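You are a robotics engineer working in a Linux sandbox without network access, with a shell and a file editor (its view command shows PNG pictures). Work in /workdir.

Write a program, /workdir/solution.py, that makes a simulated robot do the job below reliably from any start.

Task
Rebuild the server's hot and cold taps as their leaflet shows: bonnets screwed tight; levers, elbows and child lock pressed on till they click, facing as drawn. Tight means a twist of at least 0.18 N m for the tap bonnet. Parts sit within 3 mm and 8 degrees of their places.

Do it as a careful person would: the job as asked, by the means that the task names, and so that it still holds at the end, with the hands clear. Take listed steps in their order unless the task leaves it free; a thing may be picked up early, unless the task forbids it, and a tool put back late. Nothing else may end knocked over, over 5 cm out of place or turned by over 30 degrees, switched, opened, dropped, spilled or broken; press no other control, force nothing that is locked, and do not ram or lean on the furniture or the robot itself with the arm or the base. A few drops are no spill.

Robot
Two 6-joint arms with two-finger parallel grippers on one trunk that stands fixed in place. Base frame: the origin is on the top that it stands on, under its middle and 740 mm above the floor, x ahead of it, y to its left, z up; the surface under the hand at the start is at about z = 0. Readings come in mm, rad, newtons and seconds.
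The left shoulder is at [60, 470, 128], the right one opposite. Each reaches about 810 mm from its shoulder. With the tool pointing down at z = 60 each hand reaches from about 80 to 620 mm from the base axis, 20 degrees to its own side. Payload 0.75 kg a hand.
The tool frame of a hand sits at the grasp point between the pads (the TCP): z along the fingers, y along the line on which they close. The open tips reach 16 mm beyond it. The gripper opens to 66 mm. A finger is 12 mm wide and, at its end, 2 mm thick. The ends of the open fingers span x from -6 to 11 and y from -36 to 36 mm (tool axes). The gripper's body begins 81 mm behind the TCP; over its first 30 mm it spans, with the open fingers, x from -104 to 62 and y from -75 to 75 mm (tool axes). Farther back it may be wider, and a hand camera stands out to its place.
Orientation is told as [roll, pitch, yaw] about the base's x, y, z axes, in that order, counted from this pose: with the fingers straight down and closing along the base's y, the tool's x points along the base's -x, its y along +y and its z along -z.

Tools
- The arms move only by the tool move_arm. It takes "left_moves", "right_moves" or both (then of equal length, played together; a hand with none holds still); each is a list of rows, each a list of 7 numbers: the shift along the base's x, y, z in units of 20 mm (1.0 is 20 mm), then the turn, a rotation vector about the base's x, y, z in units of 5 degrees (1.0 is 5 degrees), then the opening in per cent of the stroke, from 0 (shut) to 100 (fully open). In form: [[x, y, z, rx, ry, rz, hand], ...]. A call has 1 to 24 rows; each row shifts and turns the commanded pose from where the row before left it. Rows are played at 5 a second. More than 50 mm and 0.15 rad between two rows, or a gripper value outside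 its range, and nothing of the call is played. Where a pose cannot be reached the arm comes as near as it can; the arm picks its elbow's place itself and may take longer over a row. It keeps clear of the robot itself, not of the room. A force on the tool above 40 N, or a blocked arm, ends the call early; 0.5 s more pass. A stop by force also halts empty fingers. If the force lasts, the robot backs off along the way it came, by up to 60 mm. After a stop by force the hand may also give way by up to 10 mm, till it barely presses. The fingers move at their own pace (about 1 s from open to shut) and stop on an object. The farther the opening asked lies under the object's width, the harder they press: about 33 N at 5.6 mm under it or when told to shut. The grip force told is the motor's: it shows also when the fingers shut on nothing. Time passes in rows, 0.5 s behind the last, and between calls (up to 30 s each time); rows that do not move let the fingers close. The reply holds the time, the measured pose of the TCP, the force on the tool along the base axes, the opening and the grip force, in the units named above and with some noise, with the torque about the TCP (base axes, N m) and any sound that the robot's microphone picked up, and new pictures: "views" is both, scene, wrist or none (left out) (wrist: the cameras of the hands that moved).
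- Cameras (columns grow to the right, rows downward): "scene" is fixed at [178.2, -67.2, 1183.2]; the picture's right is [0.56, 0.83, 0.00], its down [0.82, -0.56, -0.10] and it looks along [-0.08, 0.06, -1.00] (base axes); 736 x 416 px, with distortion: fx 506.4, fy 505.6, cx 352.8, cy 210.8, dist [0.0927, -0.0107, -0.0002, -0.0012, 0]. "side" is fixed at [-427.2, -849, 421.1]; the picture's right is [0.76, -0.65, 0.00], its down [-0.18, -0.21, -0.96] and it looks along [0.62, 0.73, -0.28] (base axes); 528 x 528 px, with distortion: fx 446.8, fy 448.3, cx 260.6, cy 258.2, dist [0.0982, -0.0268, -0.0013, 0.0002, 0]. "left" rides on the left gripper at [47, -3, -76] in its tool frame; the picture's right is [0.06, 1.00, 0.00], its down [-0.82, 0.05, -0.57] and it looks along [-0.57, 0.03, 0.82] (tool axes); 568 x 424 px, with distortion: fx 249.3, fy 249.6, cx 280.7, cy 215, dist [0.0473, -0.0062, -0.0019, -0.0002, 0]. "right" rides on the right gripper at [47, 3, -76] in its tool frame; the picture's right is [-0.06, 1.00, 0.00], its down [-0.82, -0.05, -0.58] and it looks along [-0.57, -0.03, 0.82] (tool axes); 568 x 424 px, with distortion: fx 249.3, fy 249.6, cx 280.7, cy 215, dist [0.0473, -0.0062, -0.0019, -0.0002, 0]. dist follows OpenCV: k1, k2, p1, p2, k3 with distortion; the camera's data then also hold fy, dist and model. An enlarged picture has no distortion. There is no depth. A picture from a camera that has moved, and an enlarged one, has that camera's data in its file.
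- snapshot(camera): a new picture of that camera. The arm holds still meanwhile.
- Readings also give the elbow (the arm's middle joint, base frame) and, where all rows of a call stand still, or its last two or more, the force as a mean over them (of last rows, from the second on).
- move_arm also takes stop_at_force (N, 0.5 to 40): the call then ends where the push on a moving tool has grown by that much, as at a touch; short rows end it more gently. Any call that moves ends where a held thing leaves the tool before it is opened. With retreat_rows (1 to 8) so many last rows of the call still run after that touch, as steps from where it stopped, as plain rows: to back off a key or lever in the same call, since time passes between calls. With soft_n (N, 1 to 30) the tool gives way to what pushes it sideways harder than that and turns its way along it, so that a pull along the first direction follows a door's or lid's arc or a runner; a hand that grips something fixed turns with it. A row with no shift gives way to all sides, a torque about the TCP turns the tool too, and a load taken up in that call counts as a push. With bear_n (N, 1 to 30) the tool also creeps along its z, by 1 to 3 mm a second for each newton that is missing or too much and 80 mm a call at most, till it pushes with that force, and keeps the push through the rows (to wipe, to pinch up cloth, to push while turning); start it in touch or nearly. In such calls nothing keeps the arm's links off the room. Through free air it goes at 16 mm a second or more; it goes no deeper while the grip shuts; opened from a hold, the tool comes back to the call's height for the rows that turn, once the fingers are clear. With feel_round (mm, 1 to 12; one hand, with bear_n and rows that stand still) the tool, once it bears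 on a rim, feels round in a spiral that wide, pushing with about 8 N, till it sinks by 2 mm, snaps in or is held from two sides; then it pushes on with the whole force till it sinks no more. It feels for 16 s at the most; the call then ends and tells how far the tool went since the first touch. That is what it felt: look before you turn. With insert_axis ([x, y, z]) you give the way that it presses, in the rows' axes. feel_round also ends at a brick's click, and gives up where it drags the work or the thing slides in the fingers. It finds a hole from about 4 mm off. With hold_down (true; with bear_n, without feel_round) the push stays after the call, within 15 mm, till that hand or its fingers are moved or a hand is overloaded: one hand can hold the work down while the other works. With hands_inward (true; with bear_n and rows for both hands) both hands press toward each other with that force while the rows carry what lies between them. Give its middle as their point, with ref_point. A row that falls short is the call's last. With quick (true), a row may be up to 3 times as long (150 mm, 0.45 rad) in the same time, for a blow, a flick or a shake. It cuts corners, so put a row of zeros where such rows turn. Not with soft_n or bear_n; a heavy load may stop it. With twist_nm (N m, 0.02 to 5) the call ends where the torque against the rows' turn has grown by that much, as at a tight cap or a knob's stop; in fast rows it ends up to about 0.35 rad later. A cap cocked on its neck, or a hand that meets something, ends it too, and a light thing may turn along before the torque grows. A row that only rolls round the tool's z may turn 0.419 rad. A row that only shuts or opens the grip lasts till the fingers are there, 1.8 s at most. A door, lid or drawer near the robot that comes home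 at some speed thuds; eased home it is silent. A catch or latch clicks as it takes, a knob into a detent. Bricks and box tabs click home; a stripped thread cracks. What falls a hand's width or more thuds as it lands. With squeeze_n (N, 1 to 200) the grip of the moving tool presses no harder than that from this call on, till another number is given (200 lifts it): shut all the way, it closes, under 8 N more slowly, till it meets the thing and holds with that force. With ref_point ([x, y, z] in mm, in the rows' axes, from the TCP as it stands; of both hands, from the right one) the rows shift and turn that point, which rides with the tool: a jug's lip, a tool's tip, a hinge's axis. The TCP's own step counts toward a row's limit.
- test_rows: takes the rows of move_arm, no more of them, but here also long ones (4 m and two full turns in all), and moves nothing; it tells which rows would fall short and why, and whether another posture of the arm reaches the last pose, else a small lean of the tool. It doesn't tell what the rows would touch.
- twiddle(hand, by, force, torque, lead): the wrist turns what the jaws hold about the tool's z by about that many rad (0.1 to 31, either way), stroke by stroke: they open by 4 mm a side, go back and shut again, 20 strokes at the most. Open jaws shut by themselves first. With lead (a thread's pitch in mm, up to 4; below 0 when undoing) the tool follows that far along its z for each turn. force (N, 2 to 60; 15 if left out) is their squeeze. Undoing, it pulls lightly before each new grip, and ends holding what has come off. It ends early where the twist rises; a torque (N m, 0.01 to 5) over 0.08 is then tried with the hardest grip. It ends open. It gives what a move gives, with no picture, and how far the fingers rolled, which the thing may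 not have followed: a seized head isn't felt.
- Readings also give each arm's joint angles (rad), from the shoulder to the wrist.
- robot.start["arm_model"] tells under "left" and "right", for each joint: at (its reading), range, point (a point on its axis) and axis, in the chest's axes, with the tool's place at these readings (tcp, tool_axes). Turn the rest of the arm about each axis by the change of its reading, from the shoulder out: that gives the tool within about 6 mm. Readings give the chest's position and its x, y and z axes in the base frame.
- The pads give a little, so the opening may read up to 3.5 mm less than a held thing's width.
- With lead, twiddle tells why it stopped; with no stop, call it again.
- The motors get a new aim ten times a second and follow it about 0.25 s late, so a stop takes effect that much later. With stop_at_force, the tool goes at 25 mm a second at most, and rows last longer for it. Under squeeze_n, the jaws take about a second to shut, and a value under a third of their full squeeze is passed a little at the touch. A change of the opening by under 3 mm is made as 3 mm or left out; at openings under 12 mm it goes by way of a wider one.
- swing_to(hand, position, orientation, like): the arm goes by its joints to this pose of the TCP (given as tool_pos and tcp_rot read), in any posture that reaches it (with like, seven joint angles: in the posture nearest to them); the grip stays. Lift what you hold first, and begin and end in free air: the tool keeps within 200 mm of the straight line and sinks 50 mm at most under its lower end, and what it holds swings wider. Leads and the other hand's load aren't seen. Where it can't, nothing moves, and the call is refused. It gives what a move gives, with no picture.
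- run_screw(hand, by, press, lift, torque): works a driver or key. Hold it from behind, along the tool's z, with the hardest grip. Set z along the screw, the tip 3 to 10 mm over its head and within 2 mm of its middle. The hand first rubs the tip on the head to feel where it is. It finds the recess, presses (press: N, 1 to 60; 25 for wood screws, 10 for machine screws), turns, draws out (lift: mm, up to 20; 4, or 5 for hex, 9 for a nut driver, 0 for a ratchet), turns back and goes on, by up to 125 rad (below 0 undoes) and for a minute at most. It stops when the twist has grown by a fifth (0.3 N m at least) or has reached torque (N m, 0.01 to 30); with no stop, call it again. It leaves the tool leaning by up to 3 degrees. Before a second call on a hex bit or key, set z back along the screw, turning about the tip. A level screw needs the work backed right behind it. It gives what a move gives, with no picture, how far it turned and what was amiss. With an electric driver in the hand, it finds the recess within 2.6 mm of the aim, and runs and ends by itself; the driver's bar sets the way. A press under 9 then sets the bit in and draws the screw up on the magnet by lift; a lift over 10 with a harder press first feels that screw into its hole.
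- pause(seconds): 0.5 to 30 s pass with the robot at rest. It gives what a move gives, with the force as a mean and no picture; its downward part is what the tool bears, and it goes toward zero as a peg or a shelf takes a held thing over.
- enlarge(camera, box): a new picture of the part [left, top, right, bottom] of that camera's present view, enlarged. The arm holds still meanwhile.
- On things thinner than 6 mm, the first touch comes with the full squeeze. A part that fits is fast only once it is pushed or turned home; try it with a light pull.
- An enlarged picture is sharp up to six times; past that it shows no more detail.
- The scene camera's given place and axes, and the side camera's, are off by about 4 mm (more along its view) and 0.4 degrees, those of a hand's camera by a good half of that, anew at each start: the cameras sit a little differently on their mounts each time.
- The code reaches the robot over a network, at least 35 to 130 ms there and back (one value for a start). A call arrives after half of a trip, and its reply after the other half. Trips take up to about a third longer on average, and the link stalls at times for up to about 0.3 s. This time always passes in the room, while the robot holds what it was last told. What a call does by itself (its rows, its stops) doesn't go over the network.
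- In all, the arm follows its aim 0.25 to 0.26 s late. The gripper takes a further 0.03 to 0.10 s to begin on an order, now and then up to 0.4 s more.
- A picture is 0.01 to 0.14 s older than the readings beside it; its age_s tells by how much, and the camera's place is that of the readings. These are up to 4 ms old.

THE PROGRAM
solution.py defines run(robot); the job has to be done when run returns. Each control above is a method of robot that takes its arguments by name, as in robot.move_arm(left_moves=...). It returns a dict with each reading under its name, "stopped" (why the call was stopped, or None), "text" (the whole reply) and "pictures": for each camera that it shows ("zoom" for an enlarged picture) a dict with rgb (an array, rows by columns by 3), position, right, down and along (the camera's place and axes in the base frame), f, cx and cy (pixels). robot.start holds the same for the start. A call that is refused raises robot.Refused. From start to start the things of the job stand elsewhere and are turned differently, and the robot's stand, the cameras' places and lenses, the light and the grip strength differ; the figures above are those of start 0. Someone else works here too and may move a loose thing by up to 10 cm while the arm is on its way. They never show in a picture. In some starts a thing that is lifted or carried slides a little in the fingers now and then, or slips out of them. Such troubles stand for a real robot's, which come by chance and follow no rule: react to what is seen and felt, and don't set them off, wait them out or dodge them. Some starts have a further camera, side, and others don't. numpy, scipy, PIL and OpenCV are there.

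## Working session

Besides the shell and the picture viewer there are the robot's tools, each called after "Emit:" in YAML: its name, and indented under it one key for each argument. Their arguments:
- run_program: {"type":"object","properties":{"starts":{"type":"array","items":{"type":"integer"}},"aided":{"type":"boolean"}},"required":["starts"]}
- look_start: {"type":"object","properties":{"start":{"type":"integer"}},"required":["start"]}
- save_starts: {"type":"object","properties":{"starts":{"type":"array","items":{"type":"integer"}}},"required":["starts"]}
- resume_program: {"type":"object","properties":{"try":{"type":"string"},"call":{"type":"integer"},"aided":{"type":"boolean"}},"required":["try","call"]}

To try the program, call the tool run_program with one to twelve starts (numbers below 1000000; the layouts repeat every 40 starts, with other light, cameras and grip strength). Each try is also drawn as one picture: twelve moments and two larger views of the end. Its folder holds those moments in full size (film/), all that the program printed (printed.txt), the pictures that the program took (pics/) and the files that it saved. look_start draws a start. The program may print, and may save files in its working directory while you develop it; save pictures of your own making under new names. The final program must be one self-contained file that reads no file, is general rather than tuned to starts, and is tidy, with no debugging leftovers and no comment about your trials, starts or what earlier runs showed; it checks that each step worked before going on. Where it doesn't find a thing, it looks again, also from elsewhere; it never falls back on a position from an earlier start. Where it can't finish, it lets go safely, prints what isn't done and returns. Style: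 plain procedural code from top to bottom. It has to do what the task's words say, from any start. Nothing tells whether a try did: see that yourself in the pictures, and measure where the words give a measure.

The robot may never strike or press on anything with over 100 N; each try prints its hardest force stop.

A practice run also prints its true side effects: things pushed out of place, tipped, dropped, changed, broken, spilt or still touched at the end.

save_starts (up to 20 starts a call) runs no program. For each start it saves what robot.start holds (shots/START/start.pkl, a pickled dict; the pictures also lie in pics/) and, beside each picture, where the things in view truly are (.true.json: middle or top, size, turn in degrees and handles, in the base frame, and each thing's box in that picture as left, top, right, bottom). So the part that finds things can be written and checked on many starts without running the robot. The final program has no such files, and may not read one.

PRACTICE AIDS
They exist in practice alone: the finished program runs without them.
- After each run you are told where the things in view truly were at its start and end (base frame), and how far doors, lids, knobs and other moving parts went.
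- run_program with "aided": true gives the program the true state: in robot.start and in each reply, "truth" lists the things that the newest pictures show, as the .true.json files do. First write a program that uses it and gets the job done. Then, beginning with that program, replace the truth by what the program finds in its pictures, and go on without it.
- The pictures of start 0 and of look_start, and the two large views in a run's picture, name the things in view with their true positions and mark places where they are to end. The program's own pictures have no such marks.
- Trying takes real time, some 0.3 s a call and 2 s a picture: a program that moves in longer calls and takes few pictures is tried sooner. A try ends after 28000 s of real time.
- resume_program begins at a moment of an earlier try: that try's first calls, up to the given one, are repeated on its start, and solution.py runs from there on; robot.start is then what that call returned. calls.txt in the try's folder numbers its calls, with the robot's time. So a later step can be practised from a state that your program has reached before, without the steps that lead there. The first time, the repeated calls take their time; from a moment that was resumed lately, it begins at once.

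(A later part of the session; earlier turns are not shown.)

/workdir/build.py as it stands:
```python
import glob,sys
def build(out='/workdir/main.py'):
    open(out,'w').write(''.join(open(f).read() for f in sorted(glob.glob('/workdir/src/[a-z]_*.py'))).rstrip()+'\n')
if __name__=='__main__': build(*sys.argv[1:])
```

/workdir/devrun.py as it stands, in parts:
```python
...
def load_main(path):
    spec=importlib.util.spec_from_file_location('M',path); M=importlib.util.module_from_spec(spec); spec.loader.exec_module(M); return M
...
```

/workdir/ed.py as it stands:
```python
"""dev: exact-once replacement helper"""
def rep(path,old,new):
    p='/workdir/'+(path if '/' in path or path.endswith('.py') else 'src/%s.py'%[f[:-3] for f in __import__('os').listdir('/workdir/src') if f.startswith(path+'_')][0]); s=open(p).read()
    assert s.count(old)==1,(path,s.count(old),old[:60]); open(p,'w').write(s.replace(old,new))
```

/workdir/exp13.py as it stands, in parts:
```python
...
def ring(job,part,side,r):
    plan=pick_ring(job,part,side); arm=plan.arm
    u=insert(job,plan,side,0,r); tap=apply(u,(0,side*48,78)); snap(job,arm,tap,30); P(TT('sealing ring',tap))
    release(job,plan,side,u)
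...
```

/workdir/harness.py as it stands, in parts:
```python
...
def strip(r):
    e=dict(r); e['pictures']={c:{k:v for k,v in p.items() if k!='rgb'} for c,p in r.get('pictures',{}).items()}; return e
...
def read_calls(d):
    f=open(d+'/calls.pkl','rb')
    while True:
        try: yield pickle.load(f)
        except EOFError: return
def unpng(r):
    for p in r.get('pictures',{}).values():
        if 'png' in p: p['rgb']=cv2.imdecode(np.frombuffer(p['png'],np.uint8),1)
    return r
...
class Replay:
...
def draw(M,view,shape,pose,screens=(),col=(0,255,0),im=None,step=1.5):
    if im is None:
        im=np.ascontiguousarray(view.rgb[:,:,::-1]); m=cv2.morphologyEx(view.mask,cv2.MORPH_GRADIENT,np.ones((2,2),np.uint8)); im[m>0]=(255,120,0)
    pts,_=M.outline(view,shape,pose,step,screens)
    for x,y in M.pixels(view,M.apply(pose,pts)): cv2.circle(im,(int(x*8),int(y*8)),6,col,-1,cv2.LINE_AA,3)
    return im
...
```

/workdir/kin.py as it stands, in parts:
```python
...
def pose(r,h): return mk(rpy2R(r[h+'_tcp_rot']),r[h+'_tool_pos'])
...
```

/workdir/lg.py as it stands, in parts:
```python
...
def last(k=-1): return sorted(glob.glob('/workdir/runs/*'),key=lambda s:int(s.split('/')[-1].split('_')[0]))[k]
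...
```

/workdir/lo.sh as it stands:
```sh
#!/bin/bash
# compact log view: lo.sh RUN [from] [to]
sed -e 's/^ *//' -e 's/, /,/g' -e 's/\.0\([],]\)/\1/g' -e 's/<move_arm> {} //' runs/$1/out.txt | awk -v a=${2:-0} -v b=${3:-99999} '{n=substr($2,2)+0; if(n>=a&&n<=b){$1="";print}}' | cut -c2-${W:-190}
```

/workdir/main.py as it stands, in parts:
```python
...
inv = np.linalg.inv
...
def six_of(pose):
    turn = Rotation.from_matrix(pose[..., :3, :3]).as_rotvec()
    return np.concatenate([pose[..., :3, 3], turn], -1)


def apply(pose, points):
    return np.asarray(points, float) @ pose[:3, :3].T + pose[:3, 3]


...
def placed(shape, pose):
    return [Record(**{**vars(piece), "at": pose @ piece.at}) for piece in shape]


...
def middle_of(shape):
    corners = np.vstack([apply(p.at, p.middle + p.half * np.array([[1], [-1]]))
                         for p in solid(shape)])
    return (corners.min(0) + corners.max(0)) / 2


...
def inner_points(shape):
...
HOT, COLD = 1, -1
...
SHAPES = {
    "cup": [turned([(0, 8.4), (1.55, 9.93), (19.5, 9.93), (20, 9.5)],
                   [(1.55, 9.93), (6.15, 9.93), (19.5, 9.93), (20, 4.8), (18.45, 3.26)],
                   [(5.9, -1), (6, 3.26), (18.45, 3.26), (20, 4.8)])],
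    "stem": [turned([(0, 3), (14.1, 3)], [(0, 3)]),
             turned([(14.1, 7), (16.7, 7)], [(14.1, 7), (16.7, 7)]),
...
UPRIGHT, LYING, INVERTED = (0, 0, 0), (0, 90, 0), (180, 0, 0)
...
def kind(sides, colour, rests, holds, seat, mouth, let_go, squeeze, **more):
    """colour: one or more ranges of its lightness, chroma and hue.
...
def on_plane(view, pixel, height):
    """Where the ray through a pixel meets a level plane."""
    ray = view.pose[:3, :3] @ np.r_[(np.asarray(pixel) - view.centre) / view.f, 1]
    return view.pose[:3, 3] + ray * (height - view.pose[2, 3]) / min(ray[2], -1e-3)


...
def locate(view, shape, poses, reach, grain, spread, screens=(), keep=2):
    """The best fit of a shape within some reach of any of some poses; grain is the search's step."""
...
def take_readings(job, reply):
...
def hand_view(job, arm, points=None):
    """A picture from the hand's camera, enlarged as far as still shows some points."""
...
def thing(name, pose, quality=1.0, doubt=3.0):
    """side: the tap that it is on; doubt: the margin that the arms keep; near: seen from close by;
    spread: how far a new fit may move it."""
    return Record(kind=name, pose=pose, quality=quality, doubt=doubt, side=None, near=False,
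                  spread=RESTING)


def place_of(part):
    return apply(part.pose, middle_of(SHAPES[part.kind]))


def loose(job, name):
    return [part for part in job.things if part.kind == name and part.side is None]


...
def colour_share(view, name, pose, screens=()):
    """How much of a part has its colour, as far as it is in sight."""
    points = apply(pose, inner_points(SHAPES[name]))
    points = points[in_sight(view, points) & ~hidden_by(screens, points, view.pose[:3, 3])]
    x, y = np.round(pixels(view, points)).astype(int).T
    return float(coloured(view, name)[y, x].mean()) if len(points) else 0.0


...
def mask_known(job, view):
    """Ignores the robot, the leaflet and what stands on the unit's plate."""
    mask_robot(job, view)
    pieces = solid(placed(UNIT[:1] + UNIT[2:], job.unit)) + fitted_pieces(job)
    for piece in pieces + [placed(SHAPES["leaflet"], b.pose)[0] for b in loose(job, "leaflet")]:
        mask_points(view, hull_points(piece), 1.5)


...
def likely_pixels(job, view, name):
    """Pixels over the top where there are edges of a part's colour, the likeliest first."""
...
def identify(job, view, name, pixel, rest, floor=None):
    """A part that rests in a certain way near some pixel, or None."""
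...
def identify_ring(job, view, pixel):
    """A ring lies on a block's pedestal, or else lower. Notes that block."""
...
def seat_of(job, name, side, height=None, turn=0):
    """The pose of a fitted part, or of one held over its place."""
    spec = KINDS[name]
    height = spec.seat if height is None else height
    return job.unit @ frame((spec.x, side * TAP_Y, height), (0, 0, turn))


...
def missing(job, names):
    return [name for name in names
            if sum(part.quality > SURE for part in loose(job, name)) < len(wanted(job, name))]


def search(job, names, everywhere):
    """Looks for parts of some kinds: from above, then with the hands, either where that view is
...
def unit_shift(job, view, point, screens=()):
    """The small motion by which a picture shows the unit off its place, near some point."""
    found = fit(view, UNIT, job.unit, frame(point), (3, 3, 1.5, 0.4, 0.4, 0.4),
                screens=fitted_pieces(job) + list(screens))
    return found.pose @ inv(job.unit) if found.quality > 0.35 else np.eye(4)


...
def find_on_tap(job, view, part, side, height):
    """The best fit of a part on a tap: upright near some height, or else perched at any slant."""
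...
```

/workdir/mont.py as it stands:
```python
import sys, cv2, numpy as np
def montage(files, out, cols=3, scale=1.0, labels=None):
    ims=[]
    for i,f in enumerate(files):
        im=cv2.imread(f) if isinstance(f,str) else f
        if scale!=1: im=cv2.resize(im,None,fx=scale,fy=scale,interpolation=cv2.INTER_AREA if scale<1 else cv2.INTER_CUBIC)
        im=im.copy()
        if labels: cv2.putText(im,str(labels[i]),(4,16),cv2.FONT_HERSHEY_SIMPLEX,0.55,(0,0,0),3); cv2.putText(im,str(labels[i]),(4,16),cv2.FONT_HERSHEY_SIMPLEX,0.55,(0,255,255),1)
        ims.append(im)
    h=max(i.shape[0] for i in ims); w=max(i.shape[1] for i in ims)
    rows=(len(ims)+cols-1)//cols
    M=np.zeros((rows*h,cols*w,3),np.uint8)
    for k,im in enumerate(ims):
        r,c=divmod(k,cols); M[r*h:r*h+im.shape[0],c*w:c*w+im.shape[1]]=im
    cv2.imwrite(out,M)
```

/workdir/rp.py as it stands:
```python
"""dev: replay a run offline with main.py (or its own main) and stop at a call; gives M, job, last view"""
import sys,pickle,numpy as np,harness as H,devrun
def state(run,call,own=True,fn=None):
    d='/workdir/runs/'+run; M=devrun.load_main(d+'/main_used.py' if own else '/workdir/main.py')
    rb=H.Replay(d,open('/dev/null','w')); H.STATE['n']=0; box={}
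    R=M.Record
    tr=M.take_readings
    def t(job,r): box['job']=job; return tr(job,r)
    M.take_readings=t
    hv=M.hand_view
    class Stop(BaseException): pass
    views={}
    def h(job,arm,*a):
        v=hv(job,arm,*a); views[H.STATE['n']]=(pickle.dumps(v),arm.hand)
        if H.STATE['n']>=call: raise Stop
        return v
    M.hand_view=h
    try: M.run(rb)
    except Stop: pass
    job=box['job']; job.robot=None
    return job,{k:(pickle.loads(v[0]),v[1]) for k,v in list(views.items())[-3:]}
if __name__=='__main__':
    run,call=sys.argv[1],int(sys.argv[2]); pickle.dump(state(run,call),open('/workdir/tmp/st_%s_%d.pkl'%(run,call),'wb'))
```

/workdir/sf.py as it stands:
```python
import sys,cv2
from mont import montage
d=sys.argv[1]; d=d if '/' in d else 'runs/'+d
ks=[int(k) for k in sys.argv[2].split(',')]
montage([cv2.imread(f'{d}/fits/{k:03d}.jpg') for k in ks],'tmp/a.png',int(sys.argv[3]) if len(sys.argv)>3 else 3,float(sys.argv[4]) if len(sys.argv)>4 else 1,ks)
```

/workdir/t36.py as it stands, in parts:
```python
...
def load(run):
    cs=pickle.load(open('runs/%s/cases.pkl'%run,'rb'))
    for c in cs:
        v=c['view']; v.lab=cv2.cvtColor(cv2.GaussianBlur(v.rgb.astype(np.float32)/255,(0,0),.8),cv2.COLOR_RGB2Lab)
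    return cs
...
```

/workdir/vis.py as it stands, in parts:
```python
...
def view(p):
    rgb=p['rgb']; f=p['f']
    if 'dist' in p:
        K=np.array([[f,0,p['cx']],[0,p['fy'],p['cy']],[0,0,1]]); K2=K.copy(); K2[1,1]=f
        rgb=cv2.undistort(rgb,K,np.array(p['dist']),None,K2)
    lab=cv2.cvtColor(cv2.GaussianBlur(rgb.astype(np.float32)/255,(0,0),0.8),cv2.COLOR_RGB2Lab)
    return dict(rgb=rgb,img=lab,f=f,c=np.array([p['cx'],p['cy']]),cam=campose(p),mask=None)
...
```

View /workdir/tmp/a.png

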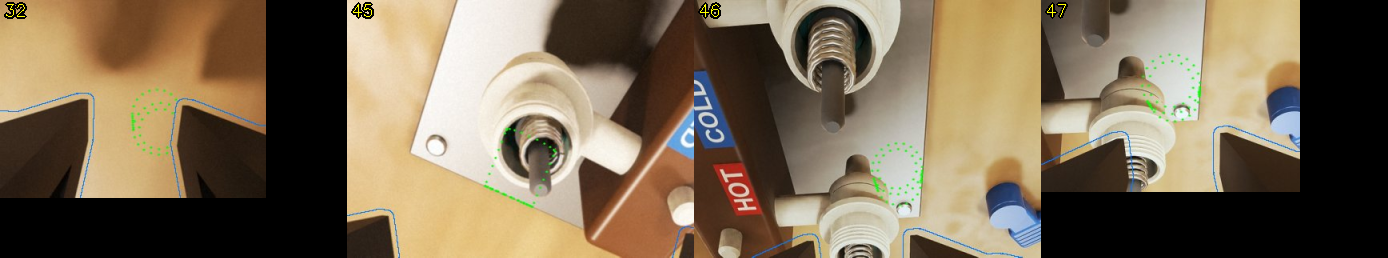

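```bash
cd /workdir && W=170 ./lo.sh 042_start1016 480 800 | grep -v "held q\|look True\|twist\|grip w\|play"; W=900 ./lo.sh 042_start1017
```

```text
#482 down on bonnet left h15.0 roll140 True us q0.80 [-0.8,-1.1,0]
#489 INSPECT bonnet 1 True q0.78 col1.00 [-0.1,0,2.7] tilt0 turn0 us q0.76 [-0.7,-0.6,0.4] pic93 TRUE [242,138] z[74,97] yaw119 tilt0
#496 down on bonnet left h13.2 roll140 True us q0.82 [-1,-1.2,0.1]
#503 INSPECT bonnet 1 True q0.80 col0.98 [-0.1,0,1.3] tilt0 turn0 us q0.75 [-0.5,-0.7,0.8] pic94 TRUE [242,138] z[72,96] yaw-156 tilt0
#509 down on bonnet left h11.8 roll140 True us q0.81 [-0.9,-0.9,-0.1]
#515 INSPECT bonnet 1 True q0.81 col1.00 [-0.1,0.5,0.1] tilt1 turn0 us q0.81 [-0.3,-0.5,0.8] pic95 TRUE [242,138] z[72,95] yaw85 tilt0
#523 down on bonnet left h10.6 roll140 True us q0.81 [-1.2,-1,-0.5]
#564 INSPECT bonnet 1 True q0.74 col0.94 [-0.7,0.6,0.1] tilt1 turn0 us q0.81 [0.1,-0.5,0.5] pic96 TRUE [242,138] z[71,94] yaw-58 tilt0
#564 SCREWED True
#564 STEP elbow cpu 143
#568 closer elbow[33,-75,10] q0.90 up-0.0 -> ['elbow[106,316,10] q0.89 up-0.0','elbow[34,-77,10] q0.99 up-0.0n'] pic97
#568 == elbow[34,-77,10] q0.99 up-0.0n side None right cost 27.4 3.4 sort [1,-112,0] q [1.6,0.1,2.2,-0,0.4,0.3]
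#587 put down [112,16,11] TRUE [113,-2] z[-3,19] yaw-120 tilt90
#589 closer elbow[120,0,10] q1.00 up0.0 -> ['elbow[106,316,10] q0.89 up-0.0','elbow[118,-1,10] q1.02 up-0.0n'] pic102
#589 == elbow[118,-1,10] q1.02 up-0.0n side None left cost 11.7 4.2 sort [1,-52,0] q [-1.3,1,0.8,-0.4,1.9,-0.8]
#602 settle failed [7.7,1.4]
#603 MOVE FAILED
#608 closer elbow[118,-4,9] q1.02 up-0.0 -> ['elbow[106,316,10] q0.89 up-0.0','elbow[118,2,10] q1.04 up-0.0n'] pic105
#608 == elbow[118,2,10] q1.04 up-0.0n side None right cost 13.3 6.3 sort [1,45,0] q [1.1,0.5,1.8,1,0.9,-2.2]
#628 put down [35,152,0] TRUE [36,159] z[0,28] yaw-29 tilt0
#633 closer elbow[40,160,15] q1.00 -> ['elbow[106,316,10] q0.89 up-0.0','elbow[38,153,15] q0.81n'] pic110
#633 == elbow[38,153,15] q0.81n side -1 left cost 1.2 0.3 sort [0,0,0] q [-1.7,0.1,2.1,-0,0.9,0.5]
#655 lowered True us q0.66 [1.3,0.3,-0.5] from [-0.4,0.1,-0.8] to [0.2,-0.1,0.5] dF [-6,9,6] w17.0 lean 1
#659 INSPECT elbow -1 True q0.85 col1.00 [-0.5,0.3,1] tilt0 turn0 us q0.77 [1.7,0.6,-0.4] pic116 TRUE [314,42] z[65,93] yaw-89 tilt0
#663 down on elbow left h32.0 roll0 True us q0.74 [1.2,0.6,-0.9]
#665 heard: snap
#666 PRESSED elbow True
#668 INSPECT elbow -1 True q0.83 col0.95 [-0.2,0.4,0.4] tilt0 turn0 us q0.79 [1.5,0.6,-0.6] pic117 TRUE [314,42] z[64,92] yaw-89 tilt0
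#670 closer elbow[106,316,10] q0.89 up-0.0 -> ['elbow[101,313,10] q1.02 up-0.0n'] pic118
#670 == elbow[101,313,10] q1.02 up-0.0n side None left cost 13.5 6.9 sort [1,-45,0] q [-2.2,0,2.7,0.7,1.1,0.3]
#671 left hand out of reach,approached as far as the arm can: row 20 (row 20: the arm would meet the robot's body; short by 15.0 mm and 0.0 rad)
#673 MOVE FAILED
#675 closer elbow[101,313,10] q1.02 up-0.0 -> ['elbow[101,313,10] q1.05 up-0.0n'] pic119
#675 == elbow[101,313,10] q1.05 up-0.0n side None left cost 14.3 9.0 sort [1,45,0] q [-2.2,-0,2.7,0.7,1.1,-2.9]
#676 left hand out of reach,approached as far as the arm can: row 24 (row 24: the arm would meet the robot's body; short by 9.0 mm and 0.0 rad)
#678 MOVE FAILED
#680 closer elbow[101,313,10] q1.05 up-0.0 -> ['elbow[100,313,10] q1.04 up-0.0n'] pic120
#680 == elbow[100,313,10] q1.04 up-0.0n side None left cost 18.0 2.3 sort [2,-165,0] q [-1.4,-0.2,2.6,0,0.9,0.1]
#698 put down [422,341,11] TRUE [441,333] z[-3,19] yaw-60 tilt90
#700 closer elbow[440,340,10] q1.00 up0.0 -> ['elbow[441,338,10] q0.84 up0.0n'] pic125
#700 == elbow[441,338,10] q0.84 up0.0n side None left cost 11.0 5.7 sort [1,45,0] q [-0.1,0.8,1.2,-0.4,1.8,2.5]
#703 look False q0.30 col0.82 d [0,0,0] pic126
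#704 MOVE FAILED
#707 closer elbow[441,338,10] q0.84 up0.0 -> ['elbow[441,340,10] q0.80 up0.0n'] pic127
#707 == elbow[441,340,10] q0.80 up0.0n side None left cost 11.0 5.7 sort [1,45,0] q [-0.1,0.8,1.2,-0.4,1.8,2.5]
#710 look False q0.29 col0.87 d [0,0,0] pic128
#711 MOVE FAILED
#714 closer elbow[441,340,10] q0.80 up0.0 -> ['elbow[441,340,10] q0.80 up0.0n'] pic129
#714 == elbow[441,340,10] q0.80 up0.0n side None left cost 11.1 5.7 sort [1,45,0] q [-0.1,0.8,1.2,-0.4,1.8,2.5]
#717 look False q0.29 col0.81 d [0,0,0] pic130
#718 MOVE FAILED
#721 closer elbow[441,340,10] q0.80 up0.0 -> ['elbow[441,340,10] q0.80 up0.0n'] pic131
#721 == elbow[441,340,10] q0.80 up0.0n side None left cost 11.1 5.7 sort [1,45,0] q [-0.1,0.8,1.2,-0.4,1.8,2.5]
#724 look False q0.29 col0.80 d [0,0,0] pic132
#725 MOVE FAILED
#728 closer elbow[441,340,10] q0.80 up0.0 -> ['elbow[440,340,10] q0.79 up0.0n'] pic133
#728 == elbow[440,340,10] q0.79 up0.0n side None left cost 11.0 5.7 sort [1,45,0] q [-0.1,0.8,1.2,-0.4,1.8,2.5]
#731 look False q0.28 col0.88 d [0,0,0] pic134
#732 MOVE FAILED
#735 closer elbow[440,340,10] q0.79 up0.0 -> ['elbow[441,340,10] q0.80 up0.0n'] pic135
#735 == elbow[441,340,10] q0.80 up0.0n side None left cost 11.1 5.7 sort [1,45,0] q [-0.1,0.8,1.2,-0.4,1.8,2.5]
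#738 look False q0.28 col0.87 d [0,0,0] pic136
#739 MOVE FAILED
#742 closer elbow[441,340,10] q0.80 up0.0 -> ['elbow[440,340,10] q0.80 up0.0n'] pic137
#742 == elbow[440,340,10] q0.80 up0.0n side None left cost 11.1 5.7 sort [1,45,0] q [-0.1,0.8,1.2,-0.4,1.8,2.5]
#745 look False q0.27 col0.89 d [0,0,0] pic138
#746 MOVE FAILED
#749 closer elbow[440,340,10] q0.80 up0.0 -> ['elbow[440,340,10] q0.80 up0.0n'] pic139
#749 == elbow[440,340,10] q0.80 up0.0n side None left cost 11.1 5.7 sort [1,45,0] q [-0.1,0.8,1.2,-0.4,1.8,2.5]
#752 look False q0.28 col0.88 d [0,0,0] pic140
#753 MOVE FAILED
#756 closer elbow[440,340,10] q0.80 up0.0 -> ['elbow[440,340,10] q0.80 up0.0n'] pic141
#756 == elbow[440,340,10] q0.80 up0.0n side None left cost 11.1 5.7 sort [1,45,0] q [-0.1,0.8,1.2,-0.4,1.8,2.5]
#759 look False q0.29 col0.82 d [0,0,0] pic142
#760 MOVE FAILED
#763 closer elbow[440,340,10] q0.80 up0.0 -> ['elbow[440,340,10] q0.81 up0.0n'] pic143
#763 == elbow[440,340,10] q0.81 up0.0n side None left cost 11.0 5.7 sort [1,45,0] q [-0.1,0.8,1.2,-0.4,1.8,2.5]
#766 look False q0.29 col0.87 d [0,0,0] pic144
#767 MOVE FAILED
#770 closer elbow[440,340,10] q0.81 up0.0 -> ['elbow[440,340,10] q0.80 up0.0n'] pic145
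#770 == elbow[440,340,10] q0.80 up0.0n side None left cost 11.1 5.7 sort [1,45,0] q [-0.1,0.8,1.2,-0.4,1.8,2.5]
#773 look False q0.27 col0.87 d [0,0,0] pic146
#774 MOVE FAILED
#777 closer elbow[440,340,10] q0.80 up0.0 -> ['elbow[440,340,10] q0.80 up0.0n'] pic147
#777 == elbow[440,340,10] q0.80 up0.0n side None left cost 11.1 5.7 sort [1,45,0] q [-0.1,0.8,1.2,-0.4,1.8,2.5]
#780 look False q0.26 col0.86 d [0,0,0] pic148
#781 MOVE FAILED
#784 closer elbow[440,340,10] q0.80 up0.0 -> ['elbow[440,340,10] q0.80 up0.0n'] pic149
#784 == elbow[440,340,10] q0.80 up0.0n side None left cost 11.0 5.7 sort [1,45,0] q [-0.1,0.8,1.2,-0.4,1.8,2.5]
#787 look False q0.29 col0.80 d [0,0,0] pic150
#788 MOVE FAILED
#788 INSTALL FAILED elbow
#790 END cpu 471
#25 CALIB True [351.1,41,0] [[-0.2,0.5,-0.6,1.2,-1.9,2.3],[-1.3,0.2,-0.1,2.6,-1.8,4.2]]
#40 closer spring[442,371,7] q0.63 -> ['spring[337,193,7] q0.82'] pic1
#111 DEV ABORT
#111 END cpu 61
```

```bash
cd /workdir && python sf.py 042_start1016 125,126,121,122 4 0.9; cp tmp/a.png tmp/b.png; ls runs/042_start1017/pics | head -50 | tr '\n' ' '
```

```text
000_left.json 000_left.png 000_right.json 000_right.png 000_scene.json 000_scene.png 000_side.json 000_side.png 007_scene.json 007_scene.png 009_left.json 009_left.png 012_left.json 012_left.png 014_left.json 014_left.png 017_zoom.json 017_zoom.png 019_zoom.json 019_zoom.png 025_right.json 025_right.png 027_zoom.json 027_zoom.png 030_zoom.json 030_zoom.png 032_zoom.json 032_zoom.png 035_scene.json 035_scene.png 036_zoom.json 036_zoom.png 037_zoom.json 037_zoom.png 038_zoom.json 038_zoom.png 039_zoom.json 039_zoom.png 040_zoom.json 040_zoom.png 042_zoom.json 042_zoom.png 043_zoom.json 043_zoom.png 044_zoom.json 044_zoom.png 046_zoom.json 046_zoom.png 047_zoom.json 047_zoom.png 
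```

View /workdir/tmp/b.png

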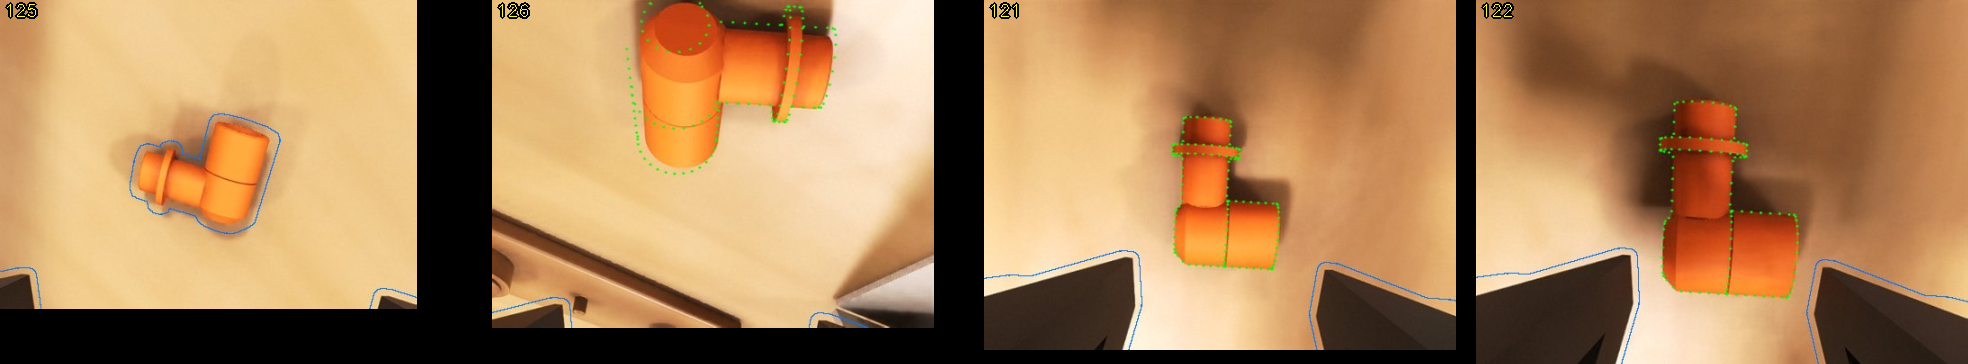

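```bash
cd /workdir && grep CALIB runs/042_start1016/out.txt; (python -u rp.py 042_start1016 703 > tmp/rp1.out 2>&1 &) ; (python -u rp.py 042_start1005 223 > tmp/rp2.out 2>&1 &); cat src/f_calibration.py; python - <<'E'
import cv2
from mont import montage
a=cv2.imread('runs/042_start1017/pics/035_scene.png'); cv2.imwrite('tmp/a.png',cv2.resize(a,None,fx=2,fy=2,interpolation=cv2.INTER_CUBIC))
E
```

```text
  45.6 #23 CALIB True [246.4, 91.4, 0.0] [[0.7, 0.3, 0.8, 0.4, -0.6, -0.1], [-0.5, 0.4, -0.8, 1.4, -0.0, 1.7]]

# ------------------------------------------------------------------------------- calibration

def measure_mount(arm, view):
    """Sets the camera's place on the hand by where it sees the finger tips."""
    view.pose, view.mask = arm.given_mount, np.zeros_like(view.mask)
    shape = [drawn(points) for points in finger_points(FINGER_EDGE, arm.width)]
    tips = frame((0, 0, 16))
    _, shift = best_shift(view, shape, np.eye(4), view.f / 10, view.f / 249, 1.0)
    found = fit(view, shape, np.eye(4), tips, (5, 5, 5, 0.2, 0.2, 0.2),
                swung(view, np.eye(4), tips[:3, 3], shift), step=0.7)
    if found.quality > 0.6:
        arm.mount = inv(found.pose) @ arm.given_mount
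    return found.quality > 0.6


def unit_corners(job):
    return apply(job.unit, [(x, y, z) for x in (-40, 96) for y in (-120, 120) for z in (0, 80)])


def pointing(arm, target, lean, roll, in_tool):
    """The tool leaning away from the shoulder, with a target at some place in its frame."""
    outward = heading(target - arm.shoulder)
    pose = frame(target, (0, 0, outward)) @ frame(degrees=(0, -lean, 0))
    return pose @ frame(degrees=(0, 0, roll)) @ pose_of(FINGERS_DOWN, 0) @ frame(-np.array(in_tool))


def sight_unit(job, arm, first):
    """Where the hand's camera sees the tap unit, with the weights of that measurement."""
    view = hand_view(job, arm, None if first else unit_corners(job))
    about = job.unit @ UNIT_MIDDLE
    trials = []
    for roll in (-6, -3, 0, 3, 6) if first else (0,):
        pose = about @ frame(degrees=(0, 0, roll)) @ inv(UNIT_MIDDLE)
        score, shift = best_shift(view, UNIT, pose, 70 if first else 30, 2, 3.0)
        trials.append((score, swung(view, pose, about[:3, 3], shift)))
    start = max(trials, key=lambda trial: trial[0])[1]
    found = fit(view, UNIT, start, start @ UNIT_MIDDLE, (20, 20, 20, 5, 5, 5), step=1.5)
    if found.quality < 0.5 or found.count < 200:
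        return None
    floor = np.diag(np.r_[[0.4] * 3, np.radians([0.1] * 3)] ** 2)
    return Record(arm=arm, reading=arm.q - arm.offsets,
                  seen=inv(arm.pose) @ found.pose @ UNIT_MIDDLE,
                  weights=inv(np.linalg.cholesky(4 * found.covariance + floor)))


def adjust(job, sightings, rough):
    """Finds the joint offsets and the unit's pose that explain all sightings best."""
    def unpack(x):
        return x[:12].reshape(2, 6), rough @ motion(np.r_[x[12:14], 0, 0, 0, x[14]])

    def misfit(x):
        offsets, pose = unpack(x)
        errors = [x / np.r_[np.radians([1.2, 1.2, 1.2, 3, 3, 3] * 2), 8, 8, 0.01]]
        for s in sightings:
            tool = tool_pose(s.arm, s.reading + offsets[HANDS.index(s.arm.hand)])
            errors.append(s.weights @ six_of(inv(pose @ UNIT_MIDDLE) @ tool @ s.seen))
        return np.concatenate(errors)

    solved = least_squares(misfit, np.zeros(15), loss="soft_l1", f_scale=2.0, x_scale="jac")
    offsets, job.unit = unpack(solved.x)
    for arm, found in zip(job.arms, offsets):
        arm.offsets = found
    take_readings(job, job.reply)
    return solved.fun[15:].reshape(-1, 6)


def calibrate(job):
    """Each arm looks at the tap unit from several sides."""
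    rough, sightings = job.unit, []
    for arm in job.arms:
        take_turn(job, arm)
        count = 0
        for lean, roll, distance in [(20, 0, 135), (5, 40, 120), (35, 0, 110), (5, -40, 120),
                                     (25, 25, 160), (25, -25, 160), (10, 0, 180)]:
            middle = (job.unit @ UNIT_MIDDLE)[:3, 3]
            q = joints_for(arm, np.array([pointing(arm, middle, lean + more, roll, (15, 0, distance))
                                          for more in range(0, 40, 5)]))
            q = q[in_range(arm, q) & (q[:, 2] > 0.55) & (clearance(job, arm, q, STROKE) > 20)]
            if count == 4 or not len(q) or not travel(job, arm, q[0], STROKE):
                continue
            sighting = sight_unit(job, arm, count == 0)
            if sighting:
                sightings.append(sighting)
                adjust(job, sightings, rough)
                count += 1
        if count < 2:
            return False
    return True
```

View /workdir/tmp/a.png

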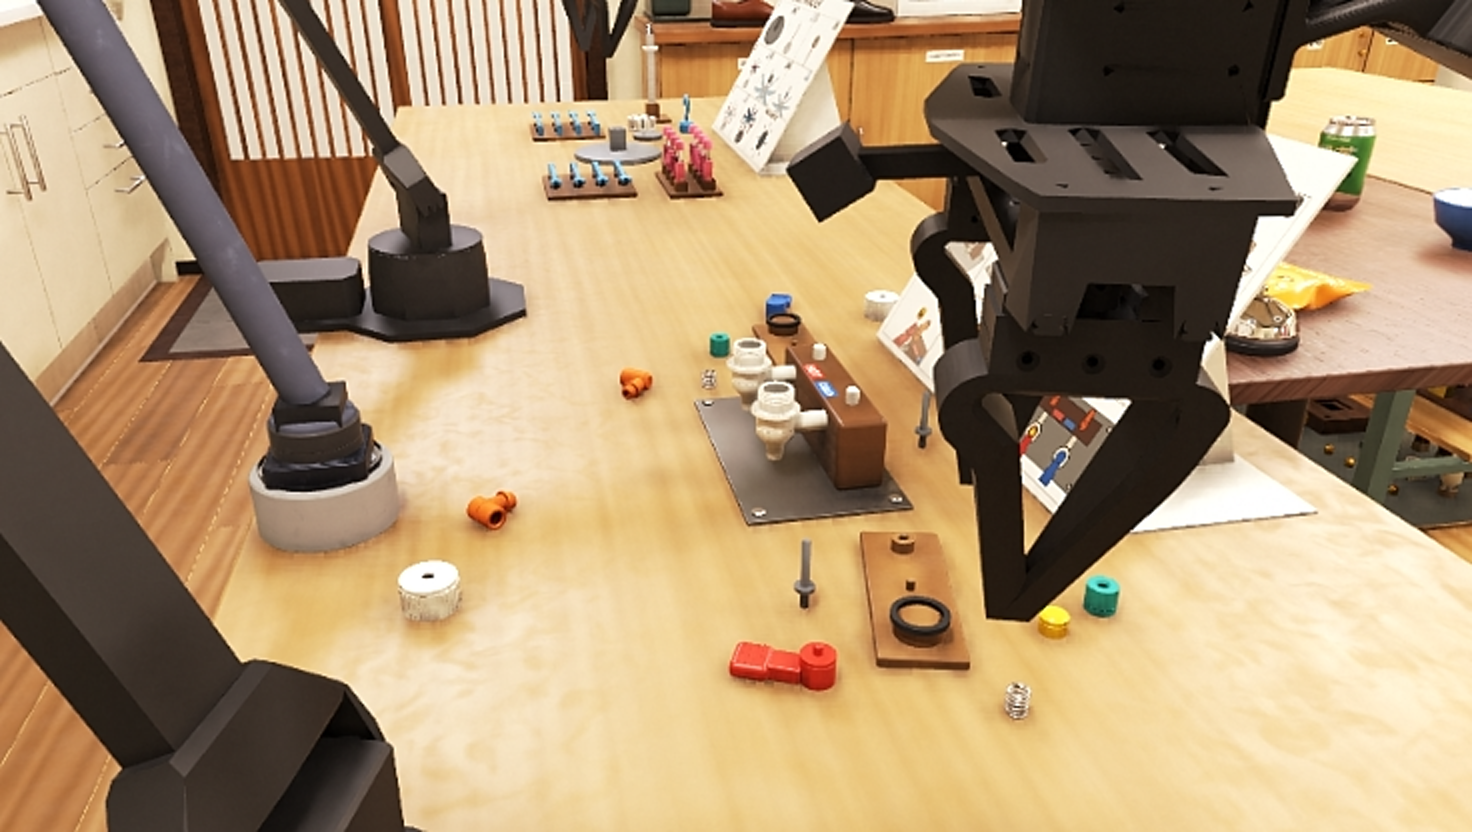

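```bash
cd /workdir && cat > rs.py <<'E'
"""dev: replay a run's search, printing what is missing after each scan"""
import sys,pickle,numpy as np,harness as H,devrun,cv2
run=sys.argv[1]; d='/workdir/runs/'+run; M=devrun.load_main(d+'/main_used.py')
rb=H.Replay(d,open('/dev/null','w')); sc=M.scan; last=[None]
def scan(job,view):
    v=pickle.dumps(view); sc(job,view)
    m=M.missing(job,M.KINDS); c=M.on_plane(view,np.array(view.size)/2,0)
    print(H.STATE['n'],devrun.r0(c[:2]),m if m!=last[0] else '',flush=True); last[0]=m
    im=H.draw(M,view,M.UNIT,job.unit,step=50); cv2.imwrite('tmp/scan_%d.jpg'%H.STATE['n'],im)
    rbt=job.robot; job.robot=None; pickle.dump((job,v),open('tmp/scan_%d.pkl'%H.STATE['n'],'wb')); job.robot=rbt
    global J; J=job
M.scan=scan
try: M.run(rb)
except H.Diverged as e: print(e)
print([(p.kind,devrun.r0(M.place_of(p)),round(p.quality,2)) for p in J.things])
E
timeout 500 python -u rs.py 042_start1017 | tr '\n' ';'; cat tmp/rp1.out tmp/rp2.out; ls tmp/st_*
```

```text
28 [-148, 479] ['cup', 'stem', 'spring', 'ring', 'bonnet', 'elbow', 'red lever', 'blue lever', 'lock'];29 [-63, 21] ;30 [-18, -214] ;31 [215, 411] ;32 [185, -27] ['cup', 'stem', 'spring', 'ring', 'bonnet', 'red lever', 'blue lever', 'lock'];33 [169, -252] ;34 [587, 340] ;35 [437, -75] ;36 [361, -288] ['cup', 'stem', 'spring', 'ring', 'bonnet', 'blue lever', 'lock'];37 [681, -121] ;38 [546, -321] ;40 [439, 375] ['cup', 'stem', 'spring', 'ring', 'bonnet', 'lock'];43 [389, -59] ;46 [394, 153] ;48 [451, 23] ;50 [354, 63] ;52 [448, 89] ;56 [395, -154] ;59 [266, 174] ;61 [430, 249] ;63 [355, -9] ;66 [551, -163] ;68 [370, -250] ['cup', 'ring', 'bonnet', 'lock'];71 [521, 93] ;75 [116, -50] ;78 [336, 212] ;82 [515, -34] ;85 [490, 159] ;88 [490, -277] ['ring', 'bonnet'];90 [59, -110] ;94 [4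, 111] ;96 [520, 364] ['ring'];98 [116, -10] ;102 [59, -230] ;105 [85, 290] ;107 [-25, 199] ;111 [-54, -7] ;end;[('leaflet', [593, 111, 132], 1.0), ('red lever', [299, -247, 13], np.float64(0.76)), ('blue lever', [452, 390, 10], np.float64(1.08)), ('block', [399, -187, 8], 0.49), ('stem', [327, -183, 26], np.float64(1.03)), ('spring', [419, -305, 7], np.float64(0.94)), ('ring', [387, -233, 20], np.float64(0.91)), ('stem', [489, 27, 26], np.float64(1.1)), ('elbow', [262, 195, 10], np.float64(1.12)), ('cup', [362, 272, 11], np.float64(0.99)), ('spring', [336, 192, 7], np.float64(0.95)), ('stem', [442, 145, 26], np.float64(0.72)), ('lock', [474, -238, 7], np.float64(1.0)), ('cup', [514, -222, 10], np.float64(1.0)), ('bonnet', [85, -128, 12], np.float64(1.03)), ('bonnet', [562, 351, 11], np.float64(1.08)), ('elbow', [130, -24, 10], np.float64(1.09))];tmp/st_042_start1005_223.pkl
```

```bash
cd /workdir && python - <<'E'
import cv2
from mont import montage
ks=[34,35,36,40,61,96]
montage([cv2.imread('tmp/scan_%d.jpg'%k) for k in ks],'tmp/a.png',3,0.75,ks)
E
```

```text
(no output)
```

View /workdir/tmp/a.png

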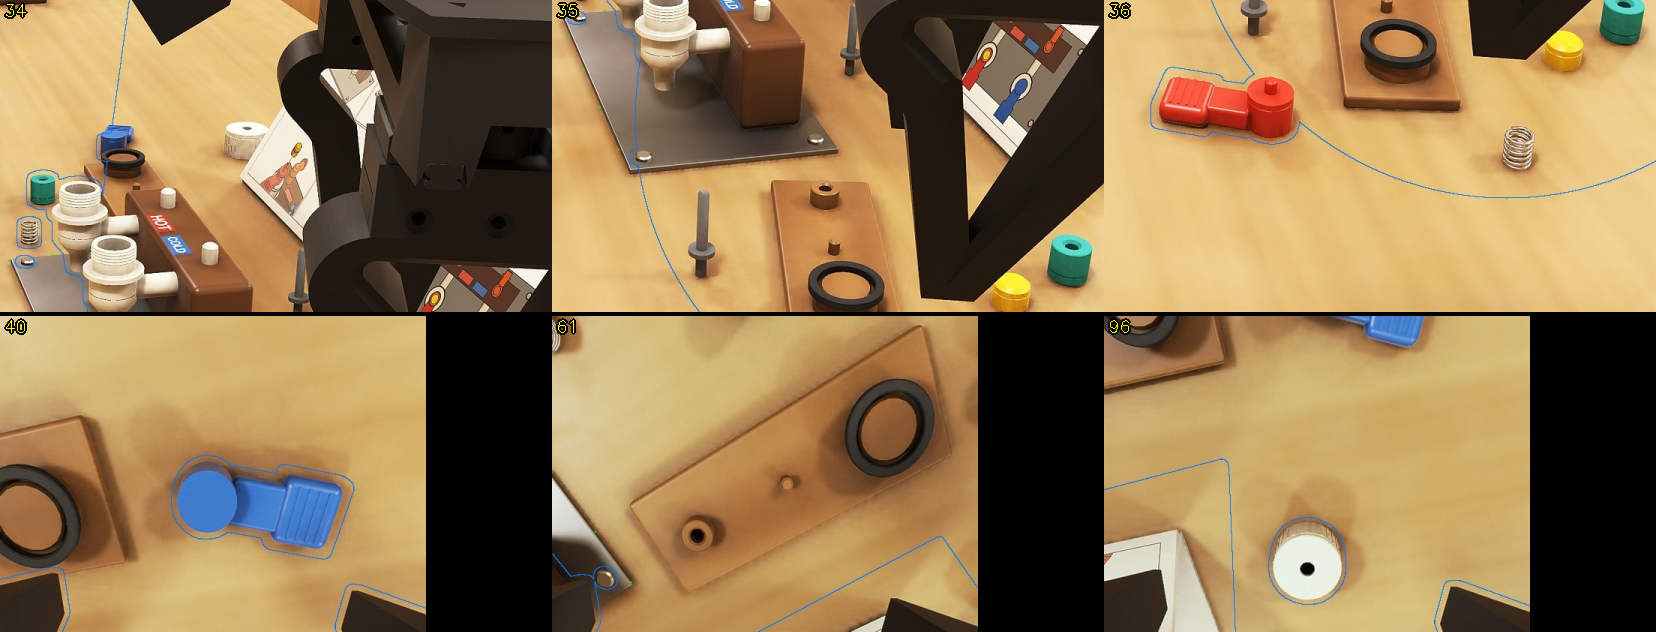

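```bash
cd /workdir && cat > t60.py <<'E'
import pickle,numpy as np,cv2,harness as H,main as M,devrun
job,v=pickle.load(open('tmp/scan_61.pkl','rb')); v=pickle.loads(v)
M.mask_known(job,v)
px=M.likely_pixels(job,v,'ring'); print(px)
loc=M.locate
def l(view,shape,poses,*a,**k):
    f=loc(view,shape,poses,*a,**k); print('  loc',len(shape),round(f.quality,2),f.count,f.pose[:3,3].round(1)); global F; F=f; return f
M.locate=l
for p in px:
    r=M.identify(job,v,'ring',p,M.UPRIGHT,18); print(p,r and r.quality,M.colour_share(v,'ring',F.pose))
    cv2.imwrite('tmp/a.png',H.draw(M,v,M.SHAPES['ring'],F.pose))
    print(M.identify_ring(job,v,p))
E
python t60.py
```

```text
[array([434, 156]), array([  0, 283]), array([193, 292])]
  loc 1 0.81 396 [437.1 304.2  18.4]
[434 156] 0.8090968956562621 0.9479166666666666
  loc 1 0.81 396 [437.1 304.2  18.4]
  loc 4 0.43 374 [437.5 255.4   0.4]
  loc 1 0.45 396 [441.1 306.3  -0.5]
None
  loc 1 0.3 241 [424.6 145.5  17.5]
[  0 283] None 0.43333333333333335
  loc 1 0.3 241 [424.6 145.5  17.5]
  loc 1 0.27 302 [429.  142.7   3.5]
None
  loc 1 0.19 395 [445.9 206.3  17.5]
[193 292] None 0.0
  loc 1 0.19 395 [445.9 206.3  17.5]
  loc 1 0.22 396 [435.1 193.1  -0.5]
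None
```

```bash
cd /workdir && cat > tmp/e.py <<'E'
from ed import rep
rep('g','''        if found.quality > 0.45 and found.count > 120:''','''        if found.quality > 0.36 and found.count > 120:''')
rep('g','''    ring = identify(job, view, "ring", pixel, UPRIGHT)
    return ring and''','''    ring = max(filter(None, [ring, identify(job, view, "ring", pixel, UPRIGHT)]),
               key=lambda ring: ring.quality, default=None)
    return ring and''')
rep('b','''"cup": kind([HOT, COLD], [(15, 101), (12, 150), (160, 215)], [UPRIGHT, LYING, INVERTED],
                [hold''','''"cup": kind([HOT, COLD], [(15, 101), (12, 150), (160, 215), (1, 25), (4, 150), (135, 225)],
                [UPRIGHT, LYING, INVERTED],
                [hold''')
E
PYTHONPATH=. python tmp/e.py && python build.py; ls tmp/st_*; cat > t61.py <<'E'
import pickle,numpy as np,cv2,harness as H,main as M,devrun
job,views=pickle.load(open('tmp/st_042_start1016_703.pkl','rb'))
part=M.loose(job,'elbow')[0]; sh=M.SHAPES['elbow']; ims=[]
print(M.place_of(part),[k for k in views])
for k,(v,h) in views.items():
  for spread in (M.RESTING,(4,4,4,1,1,4),(4,4,4,3,3,5),(6,6,10,4,4,5)):
    f=M.locate(v,sh,[part.pose],12,0.6,spread)
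    print(k,spread,round(f.quality,2),M.apply(f.pose,M.middle_of(sh)).round(1),np.degrees(M.six_of(M.inv(part.pose)@f.pose)[3:]).round(1))
  ims.append(H.draw(M,v,sh,f.pose))
from mont import montage
montage(ims,'tmp/a.png',3,1)
E
python t61.py
```

```text
tmp/st_042_start1005_223.pklTraceback (most recent call last):
  File "/workdir/t61.py", line 2, in <module>
    job,views=pickle.load(open('tmp/st_042_start1016_703.pkl','rb'))
                          ~~~~^^^^^^^^^^^^^^^^^^^^^^^^^^^^^^^^^^^^^
FileNotFoundError: [Errno 2] No such file or directory: 'tmp/st_042_start1016_703.pkl'
```

```bash
cd /workdir && cat > t62.py <<'E'
import pickle,numpy as np,cv2,harness as H,main as M,devrun
job,views=pickle.load(open('tmp/st_042_start1005_223.pkl','rb'))
loc=M.locate
def l(view,shape,poses,*a,**k):
    f=loc(view,shape,poses,*a,**k); print('  loc',len(poses),round(f.quality,2),f.count,f.pose[:3,3].round(1)); ims.append(H.draw(M,view,shape,f.pose,a[3])); return f
M.locate=l; ims=[]
for k,(v,h) in list(views.items())[-2:]:
    f=M.find_on_tap(job,v,M.thing('spring',M.seat_of(job,'spring',-1)),-1,72.7); print(k,f.quality)
from mont import montage
montage(ims,'tmp/a.png',4,1)
E
python t62.py; sleep 120; cat tmp/rp1.out; ls tmp/st_*; ps aux | grep rp.py | head -3
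```

```text
  loc 3 0.32 171 [292.7 -58.5  72.3]
  loc 96 0.82 95 [292.6 -57.  108.8]
212 0.8204357598912241
  loc 3 0.39 171 [293.4 -58.3  71.9]
  loc 96 0.72 175 [285.6 -45.2 104.8]
223 0.7239598959720939
tmp/st_042_start1005_223.pkl
agent     9381  0.0  0.0   4320  2648 ?        S    11:33   0:00 grep rp.py
```

View /workdir/tmp/a.png

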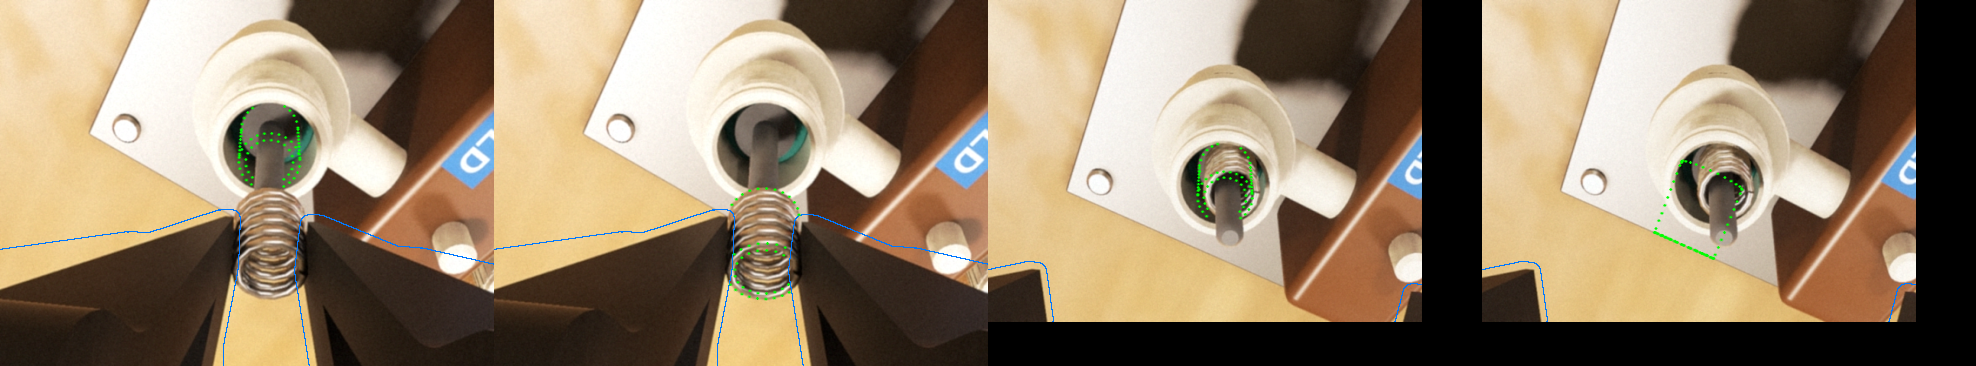

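```bash
cd /workdir && cat > mkinsp.py <<'E'
"""dev: dataset of inspection views"""
import sys,glob,re,pickle,os,numpy as np,harness as H,main as M
out=[]
for d in sorted(sum([glob.glob('runs/%s*'%p) for p in sys.argv[2:]],[])):
    if not os.path.exists(d+'/ck_cup.pkl'): continue
    want={}; step=None
    for l in open(d+'/out.txt'):
        m=re.search(r'STEP (.*) cpu',l)
        if m: step=m.group(1)
        m=re.search(r'#(\d+) +INSPECT (.*?) (-?1) (\w+) .*?(TRUE.*)?$',l)
        if m: want[int(m.group(1))]=(step,m.group(2),int(m.group(3)),m.group(5))
    last=None
    for n,(name,kw,r) in enumerate(H.read_calls(d)):
        if isinstance(r,str): continue
        if n in want and name in('enlarge','snapshot'):
            step,kind,side,tr=want[n]
            job,_=pickle.load(open(d+'/ck_%s.pkl'%step.replace(' ',''),'rb')); job.reply=None
            for a in job.arms: a.lens.responses={}; a.lens.rgb=a.lens.lab=a.lens.mask=None
            job.scene=None
            out.append(dict(run=d[5:],n=n,kind=kind,side=side,true=tr,job=job,read=H.strip(last),pic=r,hand=kw['camera']))
        if name not in('enlarge','snapshot'): last=r
pickle.dump(out,open(sys.argv[1],'wb')); print(len(out))
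E
cat > insp.py <<'E'
import pickle,copy,numpy as np,harness as H,main as M
def view_of(e):
    job=copy.deepcopy(e['job']); M.take_readings(job,e['read']); arm=job.arms[M.HANDS.index(e['hand'])]
    r=H.unpng(copy.deepcopy(e['pic']))
    class R:
        def enlarge(s,**k): return r
        def snapshot(s,**k): return r
    job.robot=R(); tp=M.take_picture; M.take_picture=lambda *a:list(r['pictures'].values())[0]
    v=M.hand_view(job,arm); M.take_picture=tp
    return job,v
E
python mkinsp.py tmp/insp.pkl 034 035 038 042; cat > t63.py <<'E'
from insp import *
D=pickle.load(open('tmp/insp.pkl','rb'))
def test(job,view,side,reach,spread):
    shape=M.SHAPES['spring']; e=M.seat_of(job,'spring',side)
    shift=M.unit_shift(job,view,M.apply(e,M.middle_of(shape)),M.placed(shape,e)); view.pose=M.inv(shift)@view.pose
    st=M.placed(M.SHAPES['stem'],M.seat_of(job,'stem',side))
    f=M.locate(view,shape,[M.seat_of(job,'spring',side,72.7+u) for u in (0,1)],reach,0.6,spread,M.placed(M.UNIT,job.unit)+st,keep=2)
    pts=M.apply(f.pose,M.inner_points(shape)); 
    return f.quality
for reach,spread in ((0,(.4,.4,2,1.5,1.5,1)),(2,(1,1,1,3,3,1)),(1.5,(1,1,1,4,4,1))):
    for kind in ('stem','spring'):
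        print(reach,kind,np.sort([test(*view_of(e),e['side'],reach,spread) for e in D if e['kind']==kind]).round(2))
E
python t63.py; ls tmp/st_*
```

```text
319
0 stem [0.2  0.21 0.26 0.26 0.26 0.26 0.27 0.27 0.29 0.29 0.3  0.33 0.34 0.35 0.35 0.35 0.35 0.35 0.36 0.36 0.36 0.36 0.37 0.38 0.39 0.39 0.39 0.4  0.41]
0 spring [0.32 0.35 0.37 0.37 0.39 0.44 0.64 0.68 0.69 0.69 0.7  0.73 0.74 0.75 0.76 0.76 0.76 0.77 0.77 0.78 0.78 0.78 0.79 0.79 0.8  0.8  0.81 0.82 0.82 0.82 0.83 0.83 0.85]
2 stem [0.3  0.35 0.38 0.39 0.4  0.42 0.42 0.43 0.43 0.44 0.44 0.44 0.45 0.45 0.45 0.45 0.45 0.45 0.46 0.46 0.46 0.48 0.48 0.48 0.49 0.51 0.52 0.52 0.55]
2 spring [0.43 0.43 0.44 0.44 0.45 0.68 0.7  0.72 0.72 0.73 0.73 0.76 0.76 0.76 0.77 0.77 0.77 0.78 0.78 0.79 0.79 0.79 0.8  0.8  0.81 0.81 0.82 0.82 0.82 0.82 0.83 0.83 0.83]
1.5 stem [0.29 0.35 0.38 0.39 0.39 0.4  0.4  0.41 0.42 0.42 0.42 0.42 0.43 0.44 0.44 0.45 0.45 0.45 0.45 0.45 0.46 0.46 0.46 0.46 0.47 0.48 0.5  0.5  0.53]
1.5 spring [0.4  0.42 0.43 0.44 0.45 0.68 0.7  0.72 0.72 0.73 0.75 0.76 0.76 0.77 0.77 0.78 0.78 0.78 0.78 0.78 0.79 0.79 0.79 0.8  0.8  0.81 0.82 0.82 0.82 0.82 0.83 0.83 0.83]
tmp/st_042_start1005_223.pkl
tmp/st_042_start1016_703.pkl
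```

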